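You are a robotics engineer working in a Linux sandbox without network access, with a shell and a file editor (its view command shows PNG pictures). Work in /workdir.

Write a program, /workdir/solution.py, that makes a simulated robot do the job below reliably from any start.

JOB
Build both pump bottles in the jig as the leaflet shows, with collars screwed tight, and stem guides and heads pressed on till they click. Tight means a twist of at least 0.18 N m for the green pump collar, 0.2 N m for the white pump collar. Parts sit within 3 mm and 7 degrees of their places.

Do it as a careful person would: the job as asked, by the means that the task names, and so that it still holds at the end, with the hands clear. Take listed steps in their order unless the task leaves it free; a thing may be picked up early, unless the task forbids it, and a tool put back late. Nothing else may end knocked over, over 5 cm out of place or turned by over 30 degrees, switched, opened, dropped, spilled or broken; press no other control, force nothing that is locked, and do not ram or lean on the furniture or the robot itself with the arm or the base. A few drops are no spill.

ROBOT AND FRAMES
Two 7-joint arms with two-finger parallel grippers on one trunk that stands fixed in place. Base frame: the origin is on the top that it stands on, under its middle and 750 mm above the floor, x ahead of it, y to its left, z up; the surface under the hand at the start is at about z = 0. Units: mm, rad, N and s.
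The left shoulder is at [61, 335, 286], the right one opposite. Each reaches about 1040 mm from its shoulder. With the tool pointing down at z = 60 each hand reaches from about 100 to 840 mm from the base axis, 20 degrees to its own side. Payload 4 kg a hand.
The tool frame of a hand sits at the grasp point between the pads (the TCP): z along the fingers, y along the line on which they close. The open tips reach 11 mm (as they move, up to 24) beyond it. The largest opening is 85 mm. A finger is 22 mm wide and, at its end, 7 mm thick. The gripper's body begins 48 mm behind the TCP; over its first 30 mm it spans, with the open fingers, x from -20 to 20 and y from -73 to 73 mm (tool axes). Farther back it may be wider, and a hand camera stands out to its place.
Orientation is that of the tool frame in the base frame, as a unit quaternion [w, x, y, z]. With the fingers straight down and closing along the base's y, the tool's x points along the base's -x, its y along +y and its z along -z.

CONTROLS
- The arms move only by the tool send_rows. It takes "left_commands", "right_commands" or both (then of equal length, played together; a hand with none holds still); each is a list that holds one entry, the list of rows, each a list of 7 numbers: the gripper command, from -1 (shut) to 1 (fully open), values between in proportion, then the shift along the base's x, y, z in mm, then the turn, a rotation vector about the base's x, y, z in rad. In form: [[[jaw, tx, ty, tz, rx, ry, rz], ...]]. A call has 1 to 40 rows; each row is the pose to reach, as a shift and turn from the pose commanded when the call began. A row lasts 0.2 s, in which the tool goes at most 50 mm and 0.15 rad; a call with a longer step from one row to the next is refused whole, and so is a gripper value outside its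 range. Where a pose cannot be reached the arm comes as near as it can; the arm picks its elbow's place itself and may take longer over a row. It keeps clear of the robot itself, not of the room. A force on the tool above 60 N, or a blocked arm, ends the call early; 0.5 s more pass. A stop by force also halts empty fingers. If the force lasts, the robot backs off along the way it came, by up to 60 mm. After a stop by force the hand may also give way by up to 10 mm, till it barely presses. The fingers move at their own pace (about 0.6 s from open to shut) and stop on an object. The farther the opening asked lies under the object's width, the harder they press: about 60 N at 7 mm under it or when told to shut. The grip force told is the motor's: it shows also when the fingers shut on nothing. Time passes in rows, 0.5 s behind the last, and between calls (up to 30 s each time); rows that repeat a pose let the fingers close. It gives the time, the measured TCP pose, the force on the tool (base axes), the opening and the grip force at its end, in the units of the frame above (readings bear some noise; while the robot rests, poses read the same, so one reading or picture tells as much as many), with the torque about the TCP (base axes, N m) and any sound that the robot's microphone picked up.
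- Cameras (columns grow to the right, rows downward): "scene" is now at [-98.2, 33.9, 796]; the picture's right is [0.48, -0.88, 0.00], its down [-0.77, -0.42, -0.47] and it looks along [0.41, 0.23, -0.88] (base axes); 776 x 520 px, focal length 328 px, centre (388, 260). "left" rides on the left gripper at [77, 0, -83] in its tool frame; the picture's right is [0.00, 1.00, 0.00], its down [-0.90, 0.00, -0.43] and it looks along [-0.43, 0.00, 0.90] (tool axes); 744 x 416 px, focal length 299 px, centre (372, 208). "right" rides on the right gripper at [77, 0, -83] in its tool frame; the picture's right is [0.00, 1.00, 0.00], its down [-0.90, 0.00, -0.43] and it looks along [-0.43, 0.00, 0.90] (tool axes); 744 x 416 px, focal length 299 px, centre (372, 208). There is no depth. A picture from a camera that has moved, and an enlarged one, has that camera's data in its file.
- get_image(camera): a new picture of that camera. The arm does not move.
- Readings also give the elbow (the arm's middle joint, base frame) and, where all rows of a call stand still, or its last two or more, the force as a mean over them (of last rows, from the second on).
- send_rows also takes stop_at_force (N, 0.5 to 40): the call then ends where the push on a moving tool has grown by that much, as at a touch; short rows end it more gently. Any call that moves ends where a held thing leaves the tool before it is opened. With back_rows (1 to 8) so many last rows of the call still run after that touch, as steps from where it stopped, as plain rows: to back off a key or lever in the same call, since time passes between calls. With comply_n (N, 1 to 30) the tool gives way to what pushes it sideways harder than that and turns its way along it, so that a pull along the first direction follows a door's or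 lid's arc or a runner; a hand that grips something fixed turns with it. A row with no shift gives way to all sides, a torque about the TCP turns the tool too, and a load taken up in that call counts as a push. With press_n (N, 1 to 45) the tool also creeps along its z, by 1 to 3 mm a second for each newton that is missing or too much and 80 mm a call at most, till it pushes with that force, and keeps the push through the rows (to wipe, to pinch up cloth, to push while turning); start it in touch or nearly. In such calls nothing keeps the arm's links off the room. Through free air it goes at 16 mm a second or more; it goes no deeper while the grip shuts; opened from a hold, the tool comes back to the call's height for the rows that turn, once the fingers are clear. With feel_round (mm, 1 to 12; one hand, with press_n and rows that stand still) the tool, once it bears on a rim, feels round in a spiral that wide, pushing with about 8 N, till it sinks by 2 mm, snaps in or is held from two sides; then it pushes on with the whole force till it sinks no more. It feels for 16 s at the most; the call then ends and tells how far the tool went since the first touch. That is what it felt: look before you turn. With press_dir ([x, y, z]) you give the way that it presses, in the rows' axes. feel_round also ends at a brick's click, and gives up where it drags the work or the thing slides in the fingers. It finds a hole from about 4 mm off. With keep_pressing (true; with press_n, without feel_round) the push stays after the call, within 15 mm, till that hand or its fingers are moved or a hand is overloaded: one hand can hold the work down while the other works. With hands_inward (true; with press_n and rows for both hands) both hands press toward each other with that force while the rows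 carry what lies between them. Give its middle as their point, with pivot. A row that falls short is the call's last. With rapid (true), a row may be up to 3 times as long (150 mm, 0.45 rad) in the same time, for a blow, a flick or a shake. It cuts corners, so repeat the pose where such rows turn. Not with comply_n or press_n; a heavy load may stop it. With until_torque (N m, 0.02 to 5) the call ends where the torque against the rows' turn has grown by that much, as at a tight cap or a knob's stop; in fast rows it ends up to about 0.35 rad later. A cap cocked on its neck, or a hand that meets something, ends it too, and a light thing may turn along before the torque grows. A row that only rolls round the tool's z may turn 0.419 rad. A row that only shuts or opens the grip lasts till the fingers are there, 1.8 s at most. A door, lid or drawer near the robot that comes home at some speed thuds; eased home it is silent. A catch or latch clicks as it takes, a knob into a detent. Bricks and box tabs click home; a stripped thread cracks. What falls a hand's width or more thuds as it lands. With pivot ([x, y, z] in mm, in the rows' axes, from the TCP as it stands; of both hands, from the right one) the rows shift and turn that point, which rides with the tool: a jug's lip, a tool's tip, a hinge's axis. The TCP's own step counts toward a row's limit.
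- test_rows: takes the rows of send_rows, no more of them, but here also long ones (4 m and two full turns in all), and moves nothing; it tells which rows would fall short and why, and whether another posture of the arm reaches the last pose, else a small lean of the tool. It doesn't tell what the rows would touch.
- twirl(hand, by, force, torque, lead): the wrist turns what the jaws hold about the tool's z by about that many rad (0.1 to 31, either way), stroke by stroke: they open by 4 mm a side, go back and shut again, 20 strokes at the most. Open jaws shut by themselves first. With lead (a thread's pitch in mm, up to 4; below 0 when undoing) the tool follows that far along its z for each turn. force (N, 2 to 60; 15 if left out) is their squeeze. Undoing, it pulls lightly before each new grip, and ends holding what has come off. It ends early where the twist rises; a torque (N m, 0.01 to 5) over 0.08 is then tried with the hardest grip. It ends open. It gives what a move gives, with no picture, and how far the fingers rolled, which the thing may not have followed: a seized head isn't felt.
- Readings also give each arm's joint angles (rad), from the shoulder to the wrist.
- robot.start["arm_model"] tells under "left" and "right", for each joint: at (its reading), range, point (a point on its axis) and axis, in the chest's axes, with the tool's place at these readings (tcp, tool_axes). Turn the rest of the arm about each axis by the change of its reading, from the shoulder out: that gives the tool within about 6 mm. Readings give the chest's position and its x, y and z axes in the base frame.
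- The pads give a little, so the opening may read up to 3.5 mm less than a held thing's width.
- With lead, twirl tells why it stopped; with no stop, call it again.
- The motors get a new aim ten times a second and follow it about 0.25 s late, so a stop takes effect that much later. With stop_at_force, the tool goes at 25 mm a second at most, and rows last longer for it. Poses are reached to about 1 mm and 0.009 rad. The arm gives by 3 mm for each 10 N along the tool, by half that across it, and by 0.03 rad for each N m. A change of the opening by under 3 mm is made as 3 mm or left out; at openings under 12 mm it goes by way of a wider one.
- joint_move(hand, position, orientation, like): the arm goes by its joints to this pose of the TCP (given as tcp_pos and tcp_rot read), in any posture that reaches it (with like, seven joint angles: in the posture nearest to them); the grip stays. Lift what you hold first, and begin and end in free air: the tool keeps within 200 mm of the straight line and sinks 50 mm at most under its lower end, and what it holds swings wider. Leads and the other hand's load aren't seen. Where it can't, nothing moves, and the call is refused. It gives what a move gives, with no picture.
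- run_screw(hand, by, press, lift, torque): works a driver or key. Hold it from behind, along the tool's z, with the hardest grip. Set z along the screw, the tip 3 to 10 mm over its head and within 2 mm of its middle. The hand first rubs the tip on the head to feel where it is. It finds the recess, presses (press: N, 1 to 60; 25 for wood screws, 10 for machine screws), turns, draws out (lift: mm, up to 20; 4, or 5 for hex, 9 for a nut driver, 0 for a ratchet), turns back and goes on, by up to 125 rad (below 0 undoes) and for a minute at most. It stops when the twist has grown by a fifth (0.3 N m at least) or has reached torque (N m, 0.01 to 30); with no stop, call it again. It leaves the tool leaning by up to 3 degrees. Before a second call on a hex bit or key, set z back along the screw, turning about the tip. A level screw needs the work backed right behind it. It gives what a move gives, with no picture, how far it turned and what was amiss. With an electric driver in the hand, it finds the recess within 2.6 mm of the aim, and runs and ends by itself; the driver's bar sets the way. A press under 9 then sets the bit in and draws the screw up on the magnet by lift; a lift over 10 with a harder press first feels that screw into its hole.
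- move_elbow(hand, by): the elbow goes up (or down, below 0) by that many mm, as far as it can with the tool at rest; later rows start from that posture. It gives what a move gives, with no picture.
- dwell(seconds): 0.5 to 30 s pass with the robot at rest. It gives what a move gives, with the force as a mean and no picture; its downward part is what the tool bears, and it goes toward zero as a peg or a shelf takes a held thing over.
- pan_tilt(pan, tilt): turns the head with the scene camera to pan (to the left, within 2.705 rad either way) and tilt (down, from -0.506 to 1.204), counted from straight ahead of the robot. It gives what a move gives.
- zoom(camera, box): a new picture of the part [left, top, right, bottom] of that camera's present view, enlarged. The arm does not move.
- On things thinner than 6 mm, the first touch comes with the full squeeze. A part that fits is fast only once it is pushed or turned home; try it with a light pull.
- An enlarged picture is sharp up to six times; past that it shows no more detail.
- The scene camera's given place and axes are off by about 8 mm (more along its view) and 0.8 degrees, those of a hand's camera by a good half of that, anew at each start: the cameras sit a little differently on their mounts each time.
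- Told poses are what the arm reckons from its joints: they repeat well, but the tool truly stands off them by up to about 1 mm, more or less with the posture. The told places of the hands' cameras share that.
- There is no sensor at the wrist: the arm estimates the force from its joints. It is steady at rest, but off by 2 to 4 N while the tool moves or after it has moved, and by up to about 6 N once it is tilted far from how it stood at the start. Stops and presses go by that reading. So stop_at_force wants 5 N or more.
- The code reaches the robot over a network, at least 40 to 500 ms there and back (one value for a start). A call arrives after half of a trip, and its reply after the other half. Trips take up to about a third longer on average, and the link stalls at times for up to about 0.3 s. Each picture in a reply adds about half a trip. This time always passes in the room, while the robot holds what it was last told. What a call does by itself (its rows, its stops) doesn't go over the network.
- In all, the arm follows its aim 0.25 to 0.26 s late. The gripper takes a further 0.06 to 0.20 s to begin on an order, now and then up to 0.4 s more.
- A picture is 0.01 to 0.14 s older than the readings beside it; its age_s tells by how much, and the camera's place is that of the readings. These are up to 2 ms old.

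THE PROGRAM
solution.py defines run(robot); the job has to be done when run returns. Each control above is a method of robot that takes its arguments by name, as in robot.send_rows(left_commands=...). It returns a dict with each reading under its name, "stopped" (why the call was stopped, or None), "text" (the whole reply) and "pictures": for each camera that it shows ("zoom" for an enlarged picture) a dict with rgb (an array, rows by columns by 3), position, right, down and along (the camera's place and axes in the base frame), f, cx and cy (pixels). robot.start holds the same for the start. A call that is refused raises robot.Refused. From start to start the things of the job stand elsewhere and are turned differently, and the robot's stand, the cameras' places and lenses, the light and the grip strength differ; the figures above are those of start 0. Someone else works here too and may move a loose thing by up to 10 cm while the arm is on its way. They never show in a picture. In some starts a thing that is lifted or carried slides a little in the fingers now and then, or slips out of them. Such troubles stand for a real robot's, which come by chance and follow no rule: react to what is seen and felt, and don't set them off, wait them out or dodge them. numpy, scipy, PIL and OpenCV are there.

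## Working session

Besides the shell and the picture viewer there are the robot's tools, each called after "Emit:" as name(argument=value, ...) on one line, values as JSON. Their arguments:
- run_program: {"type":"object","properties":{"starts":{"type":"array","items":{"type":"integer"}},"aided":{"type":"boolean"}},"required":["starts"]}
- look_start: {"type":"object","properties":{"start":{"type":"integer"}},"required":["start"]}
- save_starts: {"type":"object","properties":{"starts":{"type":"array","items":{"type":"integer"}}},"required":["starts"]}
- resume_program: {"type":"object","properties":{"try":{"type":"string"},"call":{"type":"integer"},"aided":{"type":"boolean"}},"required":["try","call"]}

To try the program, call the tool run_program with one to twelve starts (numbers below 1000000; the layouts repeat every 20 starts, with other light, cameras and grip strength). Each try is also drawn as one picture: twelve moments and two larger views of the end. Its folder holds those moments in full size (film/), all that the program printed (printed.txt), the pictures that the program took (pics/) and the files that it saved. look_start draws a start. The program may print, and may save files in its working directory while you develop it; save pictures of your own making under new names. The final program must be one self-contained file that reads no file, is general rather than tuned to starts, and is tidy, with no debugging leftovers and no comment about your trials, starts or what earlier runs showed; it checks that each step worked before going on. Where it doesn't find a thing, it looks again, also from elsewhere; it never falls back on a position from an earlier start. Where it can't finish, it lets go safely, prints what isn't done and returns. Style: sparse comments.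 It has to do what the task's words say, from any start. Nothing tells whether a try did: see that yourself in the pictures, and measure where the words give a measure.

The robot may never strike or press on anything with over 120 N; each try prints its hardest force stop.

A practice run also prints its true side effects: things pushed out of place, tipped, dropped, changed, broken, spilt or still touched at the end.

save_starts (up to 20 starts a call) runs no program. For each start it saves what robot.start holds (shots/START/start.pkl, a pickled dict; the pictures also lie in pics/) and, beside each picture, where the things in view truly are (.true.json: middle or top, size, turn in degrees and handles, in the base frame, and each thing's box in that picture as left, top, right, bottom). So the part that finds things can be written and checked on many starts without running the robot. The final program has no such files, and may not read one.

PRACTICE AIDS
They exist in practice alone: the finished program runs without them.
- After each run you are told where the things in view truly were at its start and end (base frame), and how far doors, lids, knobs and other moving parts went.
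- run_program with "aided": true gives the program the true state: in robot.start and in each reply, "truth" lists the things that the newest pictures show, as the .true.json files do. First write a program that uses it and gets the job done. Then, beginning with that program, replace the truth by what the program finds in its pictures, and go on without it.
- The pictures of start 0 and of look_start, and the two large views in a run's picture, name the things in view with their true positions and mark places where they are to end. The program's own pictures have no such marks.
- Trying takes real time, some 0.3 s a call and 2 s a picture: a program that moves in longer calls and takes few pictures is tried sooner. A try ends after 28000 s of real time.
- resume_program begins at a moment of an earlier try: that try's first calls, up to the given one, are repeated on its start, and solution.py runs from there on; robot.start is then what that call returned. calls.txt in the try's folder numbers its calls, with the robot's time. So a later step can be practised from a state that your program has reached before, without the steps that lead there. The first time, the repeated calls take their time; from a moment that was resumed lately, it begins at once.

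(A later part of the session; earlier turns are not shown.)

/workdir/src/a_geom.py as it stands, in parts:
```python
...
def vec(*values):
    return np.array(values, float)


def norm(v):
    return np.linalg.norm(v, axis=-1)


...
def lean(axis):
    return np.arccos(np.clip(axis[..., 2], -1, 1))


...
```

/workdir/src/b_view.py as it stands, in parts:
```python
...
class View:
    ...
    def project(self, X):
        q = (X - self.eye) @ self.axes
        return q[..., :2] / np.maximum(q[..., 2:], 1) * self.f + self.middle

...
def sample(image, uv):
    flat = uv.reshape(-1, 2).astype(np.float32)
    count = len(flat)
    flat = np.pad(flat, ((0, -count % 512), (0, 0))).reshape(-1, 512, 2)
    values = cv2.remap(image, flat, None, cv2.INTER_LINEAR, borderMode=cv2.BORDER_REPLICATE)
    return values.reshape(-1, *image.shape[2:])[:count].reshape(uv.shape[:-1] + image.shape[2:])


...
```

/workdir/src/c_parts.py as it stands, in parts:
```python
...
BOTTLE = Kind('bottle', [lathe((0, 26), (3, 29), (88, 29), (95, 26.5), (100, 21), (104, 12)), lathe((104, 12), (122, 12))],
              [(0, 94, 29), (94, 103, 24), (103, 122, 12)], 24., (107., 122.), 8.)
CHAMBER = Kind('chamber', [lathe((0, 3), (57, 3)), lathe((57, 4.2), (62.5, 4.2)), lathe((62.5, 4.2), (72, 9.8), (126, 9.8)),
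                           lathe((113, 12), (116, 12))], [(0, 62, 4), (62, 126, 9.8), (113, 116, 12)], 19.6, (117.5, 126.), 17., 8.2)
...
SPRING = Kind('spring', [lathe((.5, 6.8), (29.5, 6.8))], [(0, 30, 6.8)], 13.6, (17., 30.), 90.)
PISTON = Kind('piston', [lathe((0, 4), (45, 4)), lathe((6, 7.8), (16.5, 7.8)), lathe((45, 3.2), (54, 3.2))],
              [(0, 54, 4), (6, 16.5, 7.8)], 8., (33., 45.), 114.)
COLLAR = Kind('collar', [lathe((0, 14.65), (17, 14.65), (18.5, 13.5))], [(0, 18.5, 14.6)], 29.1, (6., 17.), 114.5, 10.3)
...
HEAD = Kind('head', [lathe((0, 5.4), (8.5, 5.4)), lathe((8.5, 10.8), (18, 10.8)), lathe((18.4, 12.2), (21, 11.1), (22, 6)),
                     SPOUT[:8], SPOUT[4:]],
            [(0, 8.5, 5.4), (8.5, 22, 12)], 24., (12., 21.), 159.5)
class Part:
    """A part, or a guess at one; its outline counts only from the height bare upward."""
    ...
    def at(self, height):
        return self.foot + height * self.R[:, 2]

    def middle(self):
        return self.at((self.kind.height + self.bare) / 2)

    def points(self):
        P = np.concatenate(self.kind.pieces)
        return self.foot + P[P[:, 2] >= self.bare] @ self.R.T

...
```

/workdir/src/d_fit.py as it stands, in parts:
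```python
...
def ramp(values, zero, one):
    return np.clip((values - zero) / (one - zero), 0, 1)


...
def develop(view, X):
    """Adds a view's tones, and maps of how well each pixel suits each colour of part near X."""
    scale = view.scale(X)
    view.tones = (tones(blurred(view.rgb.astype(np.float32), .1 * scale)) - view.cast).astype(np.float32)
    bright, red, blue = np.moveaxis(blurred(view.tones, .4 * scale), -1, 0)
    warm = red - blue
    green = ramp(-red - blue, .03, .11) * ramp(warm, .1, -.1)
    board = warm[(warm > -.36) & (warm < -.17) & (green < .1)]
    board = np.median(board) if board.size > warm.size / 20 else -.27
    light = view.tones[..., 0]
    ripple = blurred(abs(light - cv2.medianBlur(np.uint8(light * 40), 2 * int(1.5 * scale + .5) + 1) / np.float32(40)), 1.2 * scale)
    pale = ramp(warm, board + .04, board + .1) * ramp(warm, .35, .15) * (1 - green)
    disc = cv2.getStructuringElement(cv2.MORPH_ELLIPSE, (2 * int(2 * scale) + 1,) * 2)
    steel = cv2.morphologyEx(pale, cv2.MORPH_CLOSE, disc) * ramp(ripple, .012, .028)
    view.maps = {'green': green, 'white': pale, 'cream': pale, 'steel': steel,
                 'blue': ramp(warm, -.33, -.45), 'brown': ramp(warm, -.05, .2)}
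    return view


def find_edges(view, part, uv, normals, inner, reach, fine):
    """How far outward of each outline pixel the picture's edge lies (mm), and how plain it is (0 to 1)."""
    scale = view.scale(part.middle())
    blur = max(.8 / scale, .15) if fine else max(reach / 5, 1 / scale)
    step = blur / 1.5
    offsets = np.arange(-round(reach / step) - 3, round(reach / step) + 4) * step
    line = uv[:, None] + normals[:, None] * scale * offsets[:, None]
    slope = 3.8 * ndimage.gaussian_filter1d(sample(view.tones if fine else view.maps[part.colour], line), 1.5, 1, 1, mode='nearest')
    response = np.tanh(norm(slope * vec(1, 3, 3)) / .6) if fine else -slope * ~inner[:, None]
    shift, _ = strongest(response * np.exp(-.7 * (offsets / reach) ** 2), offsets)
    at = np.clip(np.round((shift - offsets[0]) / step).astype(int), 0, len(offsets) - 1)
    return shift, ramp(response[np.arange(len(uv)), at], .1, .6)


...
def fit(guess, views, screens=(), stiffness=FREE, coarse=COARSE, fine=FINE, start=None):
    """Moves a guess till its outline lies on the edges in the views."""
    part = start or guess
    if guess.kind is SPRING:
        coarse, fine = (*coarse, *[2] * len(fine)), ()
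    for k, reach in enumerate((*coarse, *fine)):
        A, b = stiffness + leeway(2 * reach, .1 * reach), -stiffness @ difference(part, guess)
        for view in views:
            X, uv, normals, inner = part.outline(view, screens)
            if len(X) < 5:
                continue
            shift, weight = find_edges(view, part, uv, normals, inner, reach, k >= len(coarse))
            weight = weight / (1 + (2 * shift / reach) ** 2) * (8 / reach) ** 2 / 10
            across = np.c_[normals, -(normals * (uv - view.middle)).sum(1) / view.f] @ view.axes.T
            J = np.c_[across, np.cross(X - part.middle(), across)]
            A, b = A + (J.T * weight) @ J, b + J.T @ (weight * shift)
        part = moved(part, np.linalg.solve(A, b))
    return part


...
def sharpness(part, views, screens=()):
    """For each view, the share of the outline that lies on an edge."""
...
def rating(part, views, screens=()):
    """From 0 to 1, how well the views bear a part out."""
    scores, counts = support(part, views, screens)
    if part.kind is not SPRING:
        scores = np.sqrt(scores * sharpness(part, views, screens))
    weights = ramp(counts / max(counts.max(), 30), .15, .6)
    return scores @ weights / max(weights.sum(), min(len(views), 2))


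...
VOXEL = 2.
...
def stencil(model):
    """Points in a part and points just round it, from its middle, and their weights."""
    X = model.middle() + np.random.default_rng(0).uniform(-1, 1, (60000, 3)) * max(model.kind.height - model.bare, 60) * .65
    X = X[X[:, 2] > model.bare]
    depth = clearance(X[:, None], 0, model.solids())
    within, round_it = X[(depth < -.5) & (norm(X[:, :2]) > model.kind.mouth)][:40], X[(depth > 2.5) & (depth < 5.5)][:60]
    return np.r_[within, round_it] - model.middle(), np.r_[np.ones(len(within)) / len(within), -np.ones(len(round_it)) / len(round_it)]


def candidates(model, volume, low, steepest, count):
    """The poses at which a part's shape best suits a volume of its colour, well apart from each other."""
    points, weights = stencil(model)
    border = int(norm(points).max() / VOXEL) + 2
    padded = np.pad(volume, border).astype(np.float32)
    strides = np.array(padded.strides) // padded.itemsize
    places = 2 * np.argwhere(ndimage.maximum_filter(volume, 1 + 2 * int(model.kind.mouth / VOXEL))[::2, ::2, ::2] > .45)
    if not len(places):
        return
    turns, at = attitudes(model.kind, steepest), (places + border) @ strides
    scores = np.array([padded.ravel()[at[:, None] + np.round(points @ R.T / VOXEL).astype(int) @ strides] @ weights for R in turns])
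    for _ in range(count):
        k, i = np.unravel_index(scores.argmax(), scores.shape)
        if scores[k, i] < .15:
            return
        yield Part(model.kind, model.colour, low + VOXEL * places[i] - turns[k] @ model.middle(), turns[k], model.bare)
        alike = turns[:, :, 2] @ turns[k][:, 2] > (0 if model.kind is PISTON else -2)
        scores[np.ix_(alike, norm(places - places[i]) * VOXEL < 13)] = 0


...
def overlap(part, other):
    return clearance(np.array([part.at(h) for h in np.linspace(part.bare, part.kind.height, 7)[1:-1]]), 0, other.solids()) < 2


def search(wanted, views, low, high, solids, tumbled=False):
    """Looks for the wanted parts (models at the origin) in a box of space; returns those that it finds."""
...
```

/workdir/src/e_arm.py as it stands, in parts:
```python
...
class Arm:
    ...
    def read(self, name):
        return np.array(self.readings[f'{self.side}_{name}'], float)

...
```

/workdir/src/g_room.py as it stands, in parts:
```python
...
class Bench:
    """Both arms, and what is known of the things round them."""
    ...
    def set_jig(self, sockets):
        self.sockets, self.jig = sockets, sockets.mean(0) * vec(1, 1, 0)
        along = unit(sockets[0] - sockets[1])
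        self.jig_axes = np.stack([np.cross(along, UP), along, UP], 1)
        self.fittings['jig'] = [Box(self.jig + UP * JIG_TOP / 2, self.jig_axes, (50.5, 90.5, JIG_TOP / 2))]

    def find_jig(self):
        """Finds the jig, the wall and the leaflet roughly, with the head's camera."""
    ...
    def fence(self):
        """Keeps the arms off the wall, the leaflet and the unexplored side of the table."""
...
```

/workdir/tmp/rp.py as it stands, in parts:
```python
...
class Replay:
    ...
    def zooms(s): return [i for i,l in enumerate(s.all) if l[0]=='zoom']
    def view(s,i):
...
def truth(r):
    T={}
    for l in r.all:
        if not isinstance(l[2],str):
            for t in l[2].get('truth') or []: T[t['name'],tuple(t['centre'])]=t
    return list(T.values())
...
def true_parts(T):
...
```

View /workdir/tmp/a.png

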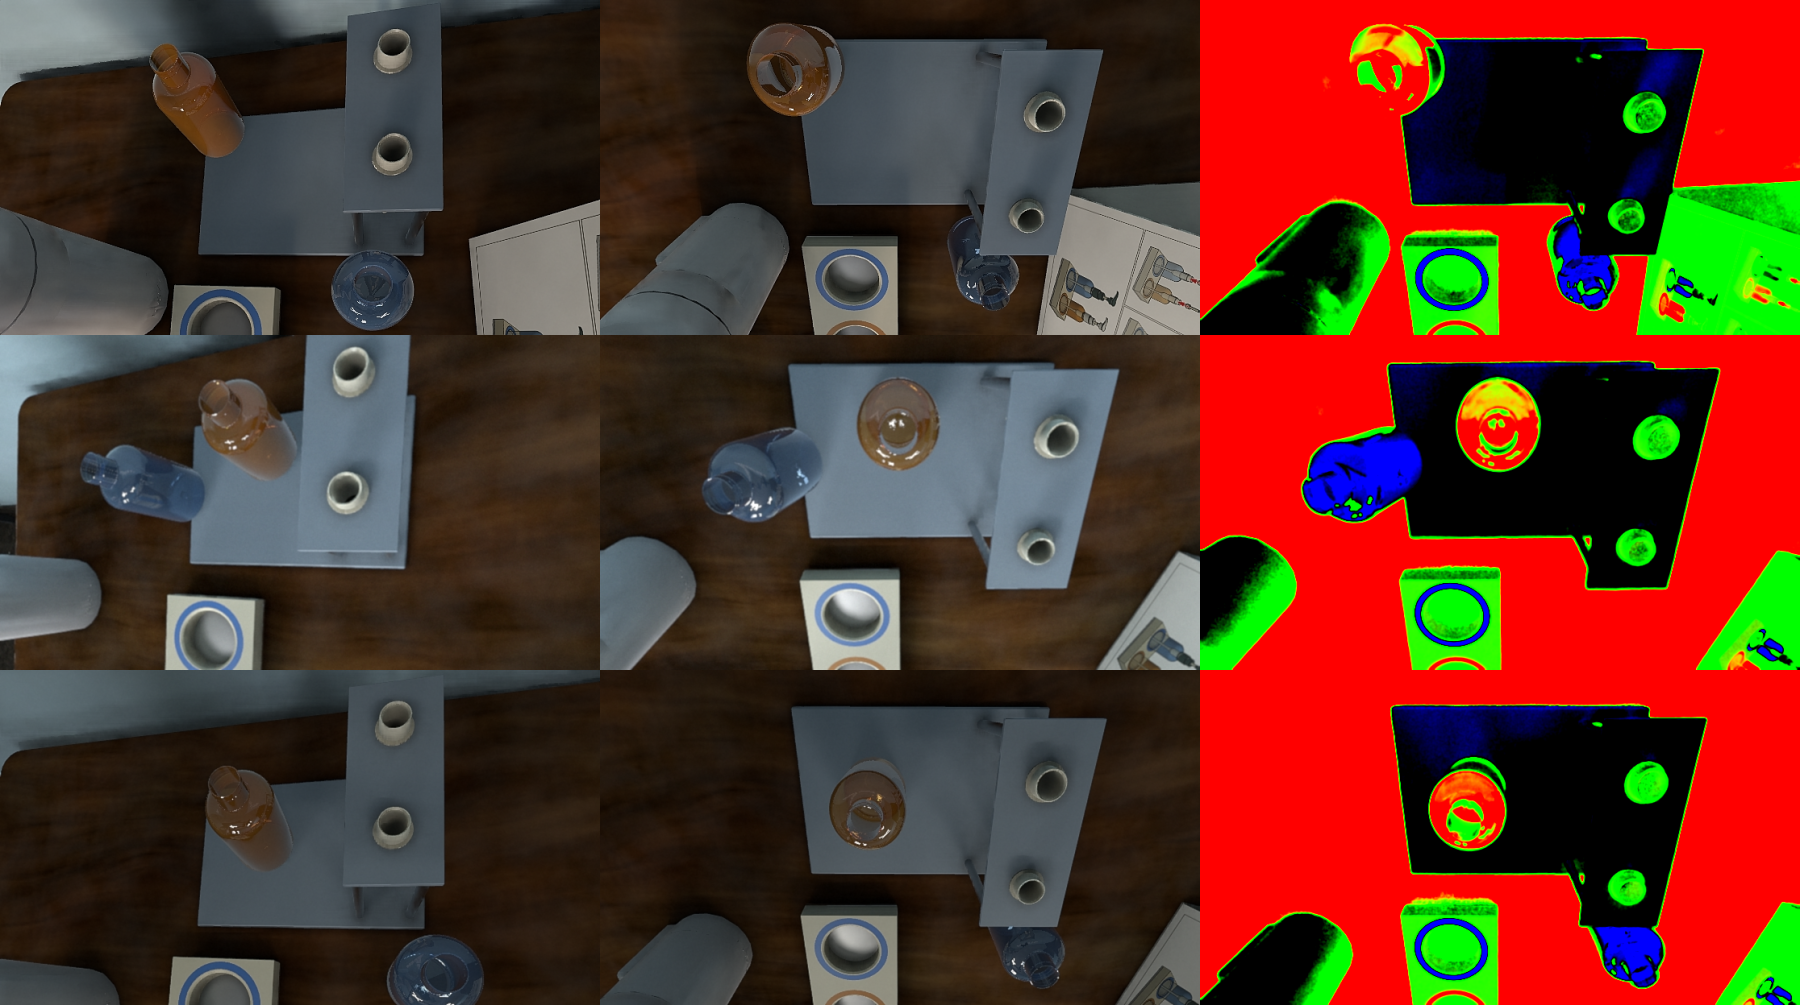

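```bash
cd /workdir && python3 - <<'E'
s=open('src/d_fit.py').read()
s=s.replace("""    view.maps = {'green': green, 'white': pale, 'cream': pale, 'steel': steel,
                 'blue': ramp(warm, -.33, -.45), 'brown': ramp(warm, -.05, .2)}
""","""    wood = np.median(bright[warm > .4]) if (warm > .4).any() else 0
    view.maps = {'green': green, 'white': pale, 'cream': pale, 'steel': steel, 'blue': ramp(warm, -.3, -.42),
                 'brown': ramp(warm, -.1, .1) * ramp(bright - wood, .1, .4)}
""")
s=s.replace("blur = max(.8 / scale, .15) if fine else max(reach / 5, 1 / scale)","blur = max(.8 / scale, reach / 7) if fine else max(reach / 5, 1 / scale)")
s=s.replace("""        coarse, fine = (*coarse, *[2] * len(fine)), ()
""","""        coarse, fine = (*coarse, *[2] * len(fine)), ()
    if guess.kind is BOTTLE:
        coarse, fine = (), (*(1.5 * reach for reach in coarse), *fine)
""")
s=s.replace("""    if part.kind is not SPRING:
        scores = np.sqrt(scores * sharpness(part, views, screens))
""","""    if part.kind is BOTTLE:
        X = part.middle() + .6 * (part.points() - part.middle())
        scores = ramp(vec(*[sample(view.maps[part.colour], view.project(X)).mean() for view in views]), 0, .3)
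        scores = scores * sharpness(part, views, screens)
    elif part.kind is not SPRING:
        scores = np.sqrt(scores * sharpness(part, views, screens))
""")
s=s.replace("""        alike = turns[:, :, 2] @ turns[k][:, 2] > (0 if model.kind is PISTON else -2)
        scores[np.ix_(alike, norm(places - places[i]) * VOXEL < 13)] = 0
""","""        pointer = turns[:, :, 0 if model.kind is HEAD else 2]
        alike = pointer @ pointer[k] > (-2 if model.kind is SPRING else .5)
        scores[np.ix_(alike, norm(places - places[i]) * VOXEL < max(13, model.kind.width * .8))] = 0
""")
s=s.replace("max(model.kind.height - model.bare, 60) * .65","max(model.kind.height - model.bare, 64) * .65")
open('src/d_fit.py','w').write(s)
s=open('src/c_parts.py').read()
s=s.replace("24., (107., 122.), 8.)","24., (107., 122.), 8., 12.)")
open('src/c_parts.py','w').write(s)
s=open('src/d_fit.py').read()
s=s.replace("(norm(X[:, :2]) > model.kind.mouth)","(norm(X[:, :2]) > hollow)").replace("""    X = X[X[:, 2] > model.bare]
""","""    X, hollow = X[X[:, 2] > model.bare], model.kind.mouth * (model.kind is COLLAR)
""").replace("1 + 2 * int(model.kind.mouth / VOXEL))","11 if model.kind is COLLAR else 3)")
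open('src/d_fit.py','w').write(s)
E
cat > tmp/det2.py <<'E'
from tmp.rp import *
W=[Part(k,c,vec(0,0,0),np.eye(3),b) for k,c,b in [(CHAMBER,'cream',113)]*2+[(BOTTLE,'blue',0),(BOTTLE,'brown',0)]]
for s in (100,121,143,105,106,128,150,111,132,117):
  r=Replay(f'023_start{s}'); z=r.zooms()
  V=[r.view(i) for i in z[12:16]]; b=Bench(r); b.find_jig(); b.set_jig(r.sockets); b.fence(); c=b.jig+vec(50,185,80)
  for v in V: develop(v,c)
  t=time.time(); F=search(W,V,b.jig+vec(-160,0,1),b.jig+vec(280,340,146),b.fixed+b.fittings['jig']+b.fittings['leaflet']+b.fittings['wall']); t=time.time()-t
  out=[]
  for p in true_parts(truth(r)):
    if p.kind not in (BOTTLE,CHAMBER): continue
    m=[f for f in F if str(f)==str(p)]
    cen=lambda f:f.at(f.kind.height/2)
    if not m: out.append(f'MISSING {p}'); continue
    f=min(m,key=lambda f:norm(cen(f)-p.t['centre'])); d=cen(f)-p.t['centre']
    out.append(f"{f.colour[:2]} {norm(d[:2]):.1f},{d[2]:.1f} {np.degrees(lean(f.R[:,2])):.0f}/{p.t['tilt']} {f.score:.2f}")
  rest=sorted([f for f in search.found if not any(overlap(f,o) or overlap(o,f) for o in F)],key=lambda f:-f.score)[:2]
  print(s,f'{t:.0f}s',' | '.join(out),' REST',[(str(f),round(float(f.score),2)) for f in rest])
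E
python3 -m tmp.det2
```

```text
100 8s bl 0.8,-0.7 0/0 0.77 | cr 1.0,0.5 0/0 0.91 | cr 0.9,0.0 0/0 0.91 | br 0.7,0.7 1/0 0.92  REST [('chamber', 0.45), ('chamber', 0.15)]
121 6s bl 0.8,0.4 0/0 0.54 | cr 0.5,0.2 0/0 0.92 | br 1.1,-0.4 0/0 0.86 | cr 0.7,0.1 0/0 0.87  REST [('chamber', 0.46), ('chamber', 0.37)]
143 5s bl 0.4,0.1 0/0 0.77 | cr 0.1,0.1 0/0 0.89 | br 0.9,-0.2 0/0 0.76 | cr 0.1,-0.2 0/0 0.87  REST [('chamber', 0.47), ('chamber', 0.39)]
105 6s bl 1.4,-0.7 11/12 0.81 | cr 0.3,-0.1 0/0 0.89 | br 0.7,-0.7 0/0 0.85 | cr 0.4,-0.4 0/0 0.85  REST [('chamber', 0.47), ('chamber', 0.41)]
106 5s bl 0.9,0.7 10/11 0.80 | cr 0.3,0.7 0/0 0.89 | br 0.4,0.5 0/0 0.76 | cr 0.2,0.7 0/0 0.84  REST [('chamber', 0.45), ('chamber', 0.43)]
128 5s bl 0.6,0.9 10/11 0.83 | cr 0.3,0.3 0/0 0.87 | br 1.1,-0.7 0/0 0.72 | cr 0.3,0.1 0/0 0.82  REST [('chamber', 0.19), ('brown bottle', 0.15)]
150 5s bl 1.6,-1.3 0/0 0.52 | cr 0.4,0.1 0/0 0.90 | br 0.2,-0.1 0/0 0.83 | cr 0.1,0.0 0/0 0.88  REST [('chamber', 0.22), ('chamber', 0.21)]
111 6s bl 0.9,0.2 0/0 0.73 | cr 0.7,0.2 0/0 0.89 | br 1.2,-0.8 0/0 0.73 | cr 0.0,0.1 0/0 0.90  REST [('chamber', 0.45), ('chamber', 0.22)]
132 5s bl 0.2,-1.9 0/0 0.54 | cr 0.6,-0.4 0/0 0.91 | br 1.1,-1.4 0/0 0.80 | cr 0.4,-0.6 0/0 0.86  REST [('chamber', 0.45), ('chamber', 0.39)]
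117 5s bl 1.0,-0.0 0/0 0.64 | cr 0.6,0.4 0/0 0.92 | br 1.1,-0.4 0/0 0.80 | cr 0.2,0.5 0/0 0.90  REST [('chamber', 0.25), ('chamber', 0.23)]
```

```bash
cd /workdir && cat > tmp/t2.py <<'E'
import re,numpy as np
J={0:(178,250),12:(178,250),3:(228,300),5:(228,150),7:(228,250),10:(278,300)}
S=[];B=[]
for l in open('tmp/all.txt'):
    if l[0]!=' ': k=int(l.split()[0]); continue
    m=re.match(r'\s+(.*?) \[(.*?)\] (\S+) (\S+)',l); n=m[1]; c=np.array(eval(m[2]),float); j=J.get(k,(278,250))
    if c[0]>600 or 'swivel' in n or 'dust' in n or n=='green pump head': continue
    (B if 'bottle' in n or 'chamber' in n else S).append((k,n,c[0]-j[0],c[1]-j[1],c[2],m[3],m[4]))
for A in (S,B):
    x=np.array([a[2:4] for a in A]); print(np.percentile(x,[0,2,10,50,90,98,100],axis=0).T)
print([a for a in S if 'ball' in a[1]][:12])
print([a for a in S if a[3]>-100])
print([a for a in S if 'head' in a[1] and (a[4]!=23)])
E
python3 -m tmp.t2
```

```text
[[ -48.   -42.6  -26.    67.5  173.5  174.   361. ]
 [-495.  -278.6 -272.  -198.5 -125.  -108.8 -105. ]]
[[-59.   -57.42 -43.1  108.   152.   162.1  177.  ]
 [ 77.    86.9  150.6  200.   245.2  261.26 265.  ]]
[(1, 'valve ball', np.float64(-38.0), np.float64(-222.0), np.float64(17.0), '-1.0', '0'), (1, 'valve ball', np.float64(-38.0), np.float64(-162.0), np.float64(17.0), '-1.0', '0'), (2, 'valve ball', np.float64(-26.0), np.float64(-225.0), np.float64(17.0), '0.0', '0'), (2, 'valve ball', np.float64(-26.0), np.float64(-165.0), np.float64(17.0), '0.0', '0'), (3, 'valve ball', np.float64(-26.0), np.float64(-225.0), np.float64(17.0), '0.0', '0'), (3, 'valve ball', np.float64(-26.0), np.float64(-165.0), np.float64(17.0), '0.0', '0'), (4, 'valve ball', np.float64(-26.0), np.float64(-225.0), np.float64(17.0), '0.0', '0'), (4, 'valve ball', np.float64(-26.0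), np.float64(-165.0), np.float64(17.0), '0.0', '0'), (6, 'valve ball', np.float64(-26.0), np.float64(-225.0), np.float64(17.0), '0.0', '0'), (6, 'valve ball', np.float64(-26.0), np.float64(-165.0), np.float64(17.0), '0.0', '0'), (8, 'valve ball', np.float64(-26.0), np.float64(-225.0), np.float64(17.0), '0.0', '0'), (8, 'valve ball', np.float64(-26.0), np.float64(-165.0), np.float64(17.0), '0.0', '0')]
[]
[(1, 'green spout head', np.float64(155.0), np.float64(-282.0), np.float64(11.0), '42.0', '0'), (1, 'white spout head', np.float64(151.0), np.float64(-135.0), np.float64(17.0), '-167.0', '0'), (2, 'green spout head', np.float64(87.0), np.float64(-275.0), np.float64(11.0), '157.0', '0'), (3, 'green spout head', np.float64(10.0), np.float64(-286.0), np.float64(11.0), '95.0', '0'), (3, 'white spout head', np.float64(176.0), np.float64(-132.0), np.float64(11.0), '89.0', '0'), (7, 'white spout head', np.float64(14.0), np.float64(-159.0), np.float64(17.0), '89.0', '0'), (8, 'green spout head', np.float64(168.0), np.float64(-280.0), np.float64(11.0), '101.0', '0'), (8, 'white spout head', np.float64(142.0), np.float64(-203.0), np.float64(17.0), '-49.0', '0'), (9, 'green spout head', np.float64(33.0), np.float64(-214.0), np.float64(17.0), '-1.0', '0'), (10, 'white spout head', np.float64(47.0), np.float64(-208.0), np.float64(17.0), '-20.0', '0'), (12, 'green spout head', np.float64(26.0), np.float64(-203.0), np.float64(17.0), '-71.0', '0'), (12, 'white spout head', np.float64(145.0), np.float64(-126.0), np.float64(17.0), '-62.0', '0'), (14, 'white spout head', np.float64(116.0), np.float64(-270.0), np.float64(11.0), '94.0', '0'), (15, 'white spout head', np.float64(54.0), np.float64(-136.0), np.float64(17.0), '-112.0', '0'), (16, 'white spout head', np.float64(132.0), np.float64(-282.0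), np.float64(11.0), '116.0', '0')]
```

```bash
cd /workdir && cat dev/e9.py; cut -c1-250 runs/019_start19/out.txt | tail -22; diff runs/014_start19/solution.py dev/base.py | grep '^<' | tail -42 | cut -c1-200; cut -c1-230 runs/014_start19/out.txt | tail -22
```

```text
def go(b):
    t0=time.time()
    A=Arm(b,'left'); B=Arm(b,'right')
    B.jm([380,-50,330],-np.pi/2,(1.2,0)); b.show('right')
    for psi in (-np.pi/2,-np.pi):
        A.jm([380,200,190],psi); b.show('left')
        for g in ((85,40,14) if psi>-2 else (14,)):
            b.grip('left',g); b.shot('right',[380,200,280],135,'g%d'%g)
    A.jm([430,480,300],-2.5)
    B.jm([250,230,220],-1.5); b.show('right')
    for p in ((280,347,200),(280,347,165),(280,347,143),(230,347,200),(230,347,230),(280,297,290)):
        print(p,b.r.test_rows(right_commands=[[[1,*map(float,np.array(p,float)-B.p),0,0,0]]])['text'][:300])
    print('real',t0,time.time())
touch right t 294.6 pos [278.4, 294.8, 202.1] par -1.568 [0.01 0.  ] F [0.9, -1.2, 0.5] T [0.22, 0.02, -0.1] gap 24.0 56.4 E [185.  -7. 525.] q [1.216, 0.967, -0.051, 0.648, 0.04, 1.522, 0.326] stop stopped in row 4 (right hand): the force on the too
    TEXT: ["stopped in row 4 (right hand): the force on the tool changed by as much as was asked; the commanded pose now lies on the row's line, as far along as the tool got"]
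    [('piston', [278.0, 296.0, 140.0], 66.0, [113.0, 167.0]), (' guide', [278.0, 296.0, 140.0], -73.0, [134.0, 146.0]), ('t head', [278.0, 308.0, 177.0], -91.0, [166.0, 188.0])]
press10 right t 296.9 pos [278.4, 295.5, 201.3] par -1.568 [0.01 0.  ] F [1.1, -2.0, 9.9] T [0.25, -0.13, -0.2] gap 24.0 56.9 E [185.  -7. 525.] q [1.216, 0.967, -0.052, 0.651, 0.04, 1.515, 0.326] stop None
    [('piston', [278.0, 296.0, 140.0], 66.0, [113.0, 167.0]), (' guide', [278.0, 296.0, 140.0], -73.0, [134.0, 146.0]), ('t head', [278.0, 309.0, 176.0], -91.0, [165.0, 187.0])]
press18 right t 299.1 pos [278.5, 295.2, 199.6] par -1.568 [ 0.02 -0.  ] F [0.6, -0.9, 17.3] T [0.2, -0.17, -0.19] gap 24.0 56.9 E [184.  -9. 528.] q [1.216, 0.958, -0.052, 0.677, 0.042, 1.492, 0.325] stop None
    [('piston', [278.0, 296.0, 140.0], 66.0, [113.0, 167.0]), (' guide', [278.0, 296.0, 140.0], -73.0, [134.0, 146.0]), ('t head', [278.0, 309.0, 174.0], -91.0, [163.0, 186.0])]
press26 right t 301.4 pos [278.5, 295.3, 194.6] par -1.568 [ 0.02 -0.01] F [2.1, -2.4, 23.8] T [0.44, 0.25, -0.07] gap 24.0 57.1 E [184. -11. 530.] q [1.215, 0.953, -0.054, 0.703, 0.042, 1.464, 0.323] stop None
    TEXT: ['heard: snap']
    [('piston', [278.0, 297.0, 140.0], 66.0, [113.0, 167.0]), (' guide', [278.0, 296.0, 140.0], -73.0, [134.0, 146.0]), ('t head', [278.0, 309.0, 170.0], -91.0, [158.0, 182.0])]
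ease right t 302.9 pos [278.6, 295.5, 194.7] par -1.568 [ 0.02 -0.  ] F [1.7, -2.0, 16.5] T [0.4, 0.21, -0.16] gap 24.0 56.4 E [185.  -9. 527.] q [1.216, 0.96, -0.054, 0.684, 0.042, 1.482, 0.325] stop None
    [('piston', [278.0, 296.0, 140.0], 66.0, [113.0, 167.0]), (' guide', [278.0, 296.0, 140.0], -73.0, [134.0, 146.0]), ('t head', [278.0, 309.0, 171.0], -91.0, [159.0, 182.0])]
<     so=sys.stdout; sys.stdout=open('out.txt','w')
<     b=Bot(robot)
<     try: go(b)
<     finally:
<         b.save(); sys.stdout.close(); sys.stdout=so
< def tell(b,names):
<     for t in b.lasttruth or []:
<         if any(n in t['name'] for n in names) and abs(t['centre'][0]-278)<40 and t['centre'][1]>170: print('     ',t['name'],t['centre'],t.get('yaw'),t.get('tilt'),t.get('foot_top_z'),{k:v for k,v i
< def ik(h,p,R,sw=0):
<     S=np.array([*SH[h],285.8]); w=p-309.5*R[:,2]-S; d=np.linalg.norm(w); u=w/d
<     a=(d*d+420.8**2-314.4**2)/2/d; rho=np.sqrt(max(420.8**2-a*a,0))
<     side=np.cross([0,0,1],u); side/=np.linalg.norm(side); up=np.cross(u,side)
<     e=a*u+rho*(np.cos(sw)*up+np.sin(sw)*side)
<     az=np.arctan2(e[1],e[0]); q2=np.arccos(e[2]/np.linalg.norm(e)); az0=np.arctan2(u[1],u[0])
<     if np.cos(az-az0)<-.3: az-=np.sign(az)*np.pi; q2=-q2
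<     F=rv([0,0,az])@rv([0,q2,0]); f=F.T@(w-e); q3=np.arctan2(f[1],f[0]); q4=np.arccos(f[2]/np.linalg.norm(f))
<     M=(F@rv([0,0,q3])@rv([0,q4,0])).T@R@rv([0,0,np.pi])
<     a,b,c=Ro.from_matrix(M).as_euler('ZYZ')
<     if abs(a)>2.2: a,b,c=a-np.sign(a)*np.pi,-b,c-np.sign(c)*np.pi
<     s=1 if h=='right' else -1
<     return np.array([s*az,q2,-s*q3,q4,-s*a,b,-s*c]),S+e,S+w
< def go(b):
<     h='left'; A=Arm(b,h); b.jaw[h]=85; b.jaw['right']=85
<     S=np.array([277.8,297.])
<     def roll(h,d,dz=0,hold=0,**k):
<         n=int(np.ceil(abs(d)/.41))
<         rows=[[b.J(h),0,0,dz*i/n,0,0,d*i/n] for i in range(1,n+1)]
<         r=b.rows(h,rows+rows[-1:]*hold,**k); b.show(h,'roll'); return r
<     def tr(h):
<         b.shot(h,[*S,130],35,'tw_'); print('   ',[(t['name'][-6:],t['yaw'],t['foot_top_z']) for t in b.lasttruth if any(n in t['name'] for n in('blue b','green pump c','jig'))], b.last['left_wrist_t
<     a=-.15; T=.83; u=np.array([np.sin(a),np.cos(a)])
<     back=np.array([*(u*np.sin(T)),np.cos(T)]); tilt=T*np.array([-u[1],u[0]]); P=np.array([*S,68])+back*2
<     A.jm(P+back*55,-np.pi/2-a,tilt,-.45); b.show(h,'pre')
<     r=A.mv(P,step=20); b.show(h,'at')
<     if r['stopped']: return
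<     b.grip(h,0); b.show(h,'held'); b.shot('scene',[*S,100],200,'sc'); b.shot(h,None,None,'hold')
<     h='right'; B=Arm(b,h); b.grip(h,42); B.jm([*S,215],-1.2); b.show(h,'over'); B.z(144,step=20); b.show(h,'down'); b.grip(h,0); b.show(h,'grip'); b.shot('scene',[*S,100],250,'sc'); tr(h)
<     if b.last['right_finger_gap']<25: return
<     roll(h,-.001,hold=5)
<     for i in range(12):
<         r=roll(h,-.09,hold=5); tr(h)
<         if abs(r['right_wrist_torque'][2])>1.3: break
roll right t 234.2 pos [277.5, 297.2, 143.4] par -1.361 [-0. -0.] F [1.4, 0.5, -0.4] T [0.1, -0.41, 0.4] gap 28.4 56.8 E [180.   4. 511.] q [1.241, 1.005, 0.014, 0.752, -0.009, 1.384, 0.55] stop None
    [('bottle', -84.0, [8.0, 130.0]), ('collar', 57.0, [115.0, 133.0]), ('mp jig', -90.0, [0.0, 32.0])] [0.09, 0.51, -0.66] [1.7, -0.1, 5.3]
roll right t 236.6 pos [277.5, 297.4, 143.4] par -1.442 [ 0. -0.] F [2.6, -0.9, 2.1] T [0.34, 0.44, 0.58] gap 28.8 56.9 E [179.   5. 512.] q [1.246, 1.004, 0.028, 0.756, -0.021, 1.382, 0.473] stop None
    [('bottle', -85.0, [8.0, 130.0]), ('collar', 56.0, [115.0, 133.0]), ('mp jig', -90.0, [0.0, 32.0])] [-0.1, -0.25, -0.83] [1.0, -0.3, 4.5]
roll right t 239.2 pos [277.4, 297.7, 143.5] par -1.531 [ 0. -0.] F [3.1, -1.4, 1.9] T [0.4, 0.2, 0.72] gap 29.1 56.3 E [177.   5. 512.] q [1.251, 1.002, 0.044, 0.759, -0.035, 1.379, 0.387] stop None
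    [('bottle', -84.0, [8.0, 130.0]), ('collar', 56.0, [115.0, 133.0]), ('mp jig', -90.0, [0.0, 32.0])] [0.0, 0.17, -0.92] [1.3, -0.3, 4.6]
roll right t 241.6 pos [277.7, 297.1, 143.5] par -1.632 [ 0. -0.] F [1.1, -0.9, 0.1] T [0.23, -0.3, 0.49] gap 29.1 57.0 E [175.   5. 513.] q [1.255, 1.0, 0.059, 0.761, -0.051, 1.379, 0.297] stop None
    [('bottle', -84.0, [8.0, 130.0]), ('collar', 57.0, [115.0, 133.0]), ('mp jig', -90.0, [0.0, 32.0])] [0.11, 0.28, -0.68] [0.8, -0.6, 4.7]
roll right t 244.1 pos [277.6, 297.4, 143.6] par -1.724 [ 0. -0.] F [2.4, -1.2, -0.7] T [0.1, 0.11, 0.56] gap 29.1 56.6 E [173.   6. 513.] q [1.26, 0.998, 0.077, 0.764, -0.065, 1.375, 0.209] stop None
    [('bottle', -84.0, [8.0, 130.0]), ('collar', 57.0, [115.0, 133.0]), ('mp jig', -90.0, [0.0, 32.0])] [-0.01, 0.2, -0.6] [0.8, -0.2, 4.3]
roll right t 246.5 pos [277.7, 297.2, 143.7] par -1.82 [ 0. -0.] F [1.3, -2.9, -0.2] T [0.43, -0.03, 0.12] gap 28.8 56.2 E [171.   6. 513.] q [1.265, 0.998, 0.093, 0.764, -0.079, 1.377, 0.12] stop None
    [('bottle', -84.0, [8.0, 130.0]), ('collar', 58.0, [115.0, 133.0]), ('mp jig', -90.0, [0.0, 32.0])] [-0.22, 0.33, -0.27] [1.0, 0.1, 3.7]
roll right t 248.9 pos [277.7, 297.5, 143.8] par -1.899 [ 0.01 -0.  ] F [3.6, -0.9, -0.1] T [0.23, 0.28, 0.68] gap 28.4 56.5 E [170.   7. 513.] q [1.271, 0.998, 0.106, 0.766, -0.089, 1.375, 0.047] stop None
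    [('bottle', -84.0, [8.0, 130.0]), ('collar', 57.0, [115.0, 133.0]), ('mp jig', -90.0, [0.0, 32.0])] [0.33, -0.18, -0.89] [0.6, -1.1, 4.7]
roll right t 251.4 pos [277.8, 297.6, 143.8] par -1.984 [ 0. -0.] F [2.4, -0.5, 1.0] T [0.02, -0.21, 0.76] gap 28.8 56.3 E [169.   8. 512.] q [1.274, 1.002, 0.122, 0.759, -0.103, 1.384, -0.033] stop None
    [('bottle', -85.0, [8.0, 130.0]), ('collar', 56.0, [115.0, 133.0]), ('mp jig', -90.0, [0.0, 32.0])] [0.3, 0.4, -1.17] [2.1, -1.0, 5.0]
roll right t 253.8 pos [277.8, 297.7, 143.8] par -2.071 [ 0. -0.] F [3.2, -0.6, 1.5] T [0.03, 0.27, 0.69] gap 29.1 56.4 E [167.   8. 512.] q [1.281, 1.0, 0.138, 0.763, -0.115, 1.381, -0.115] stop None
    [('bottle', -85.0, [8.0, 130.0]), ('collar', 56.0, [115.0, 133.0]), ('mp jig', -90.0, [0.0, 32.0])] [0.18, -0.1, -1.17] [1.3, -0.5, 5.1]
roll right t 256.3 pos [277.6, 296.9, 143.8] par -2.17 [0. 0.] F [2.2, 0.3, -0.1] T [0.03, 0.31, 0.49] gap 29.1 56.6 E [165.   9. 512.] q [1.285, 1.0, 0.154, 0.764, -0.133, 1.384, -0.204] stop None
    [('bottle', -84.0, [8.0, 130.0]), ('collar', 56.0, [115.0, 133.0]), ('mp jig', -90.0, [0.0, 32.0])] [0.01, -0.05, -1.0] [1.3, -0.2, 5.1]
roll right t 258.8 pos [277.2, 296.6, 143.8] par -2.264 [ 0. -0.] F [0.9, -1.1, 0.0] T [-0.05, 0.2, 0.53] gap 29.1 56.3 E [163.   9. 513.] q [1.292, 0.997, 0.169, 0.771, -0.145, 1.379, -0.293] stop None
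    [('bottle', -84.0, [8.0, 130.0]), ('collar', 56.0, [115.0, 133.0]), ('mp jig', -90.0, [0.0, 32.0])] [-0.08, 0.18, -0.9] [2.1, 0.7, 5.1]
```

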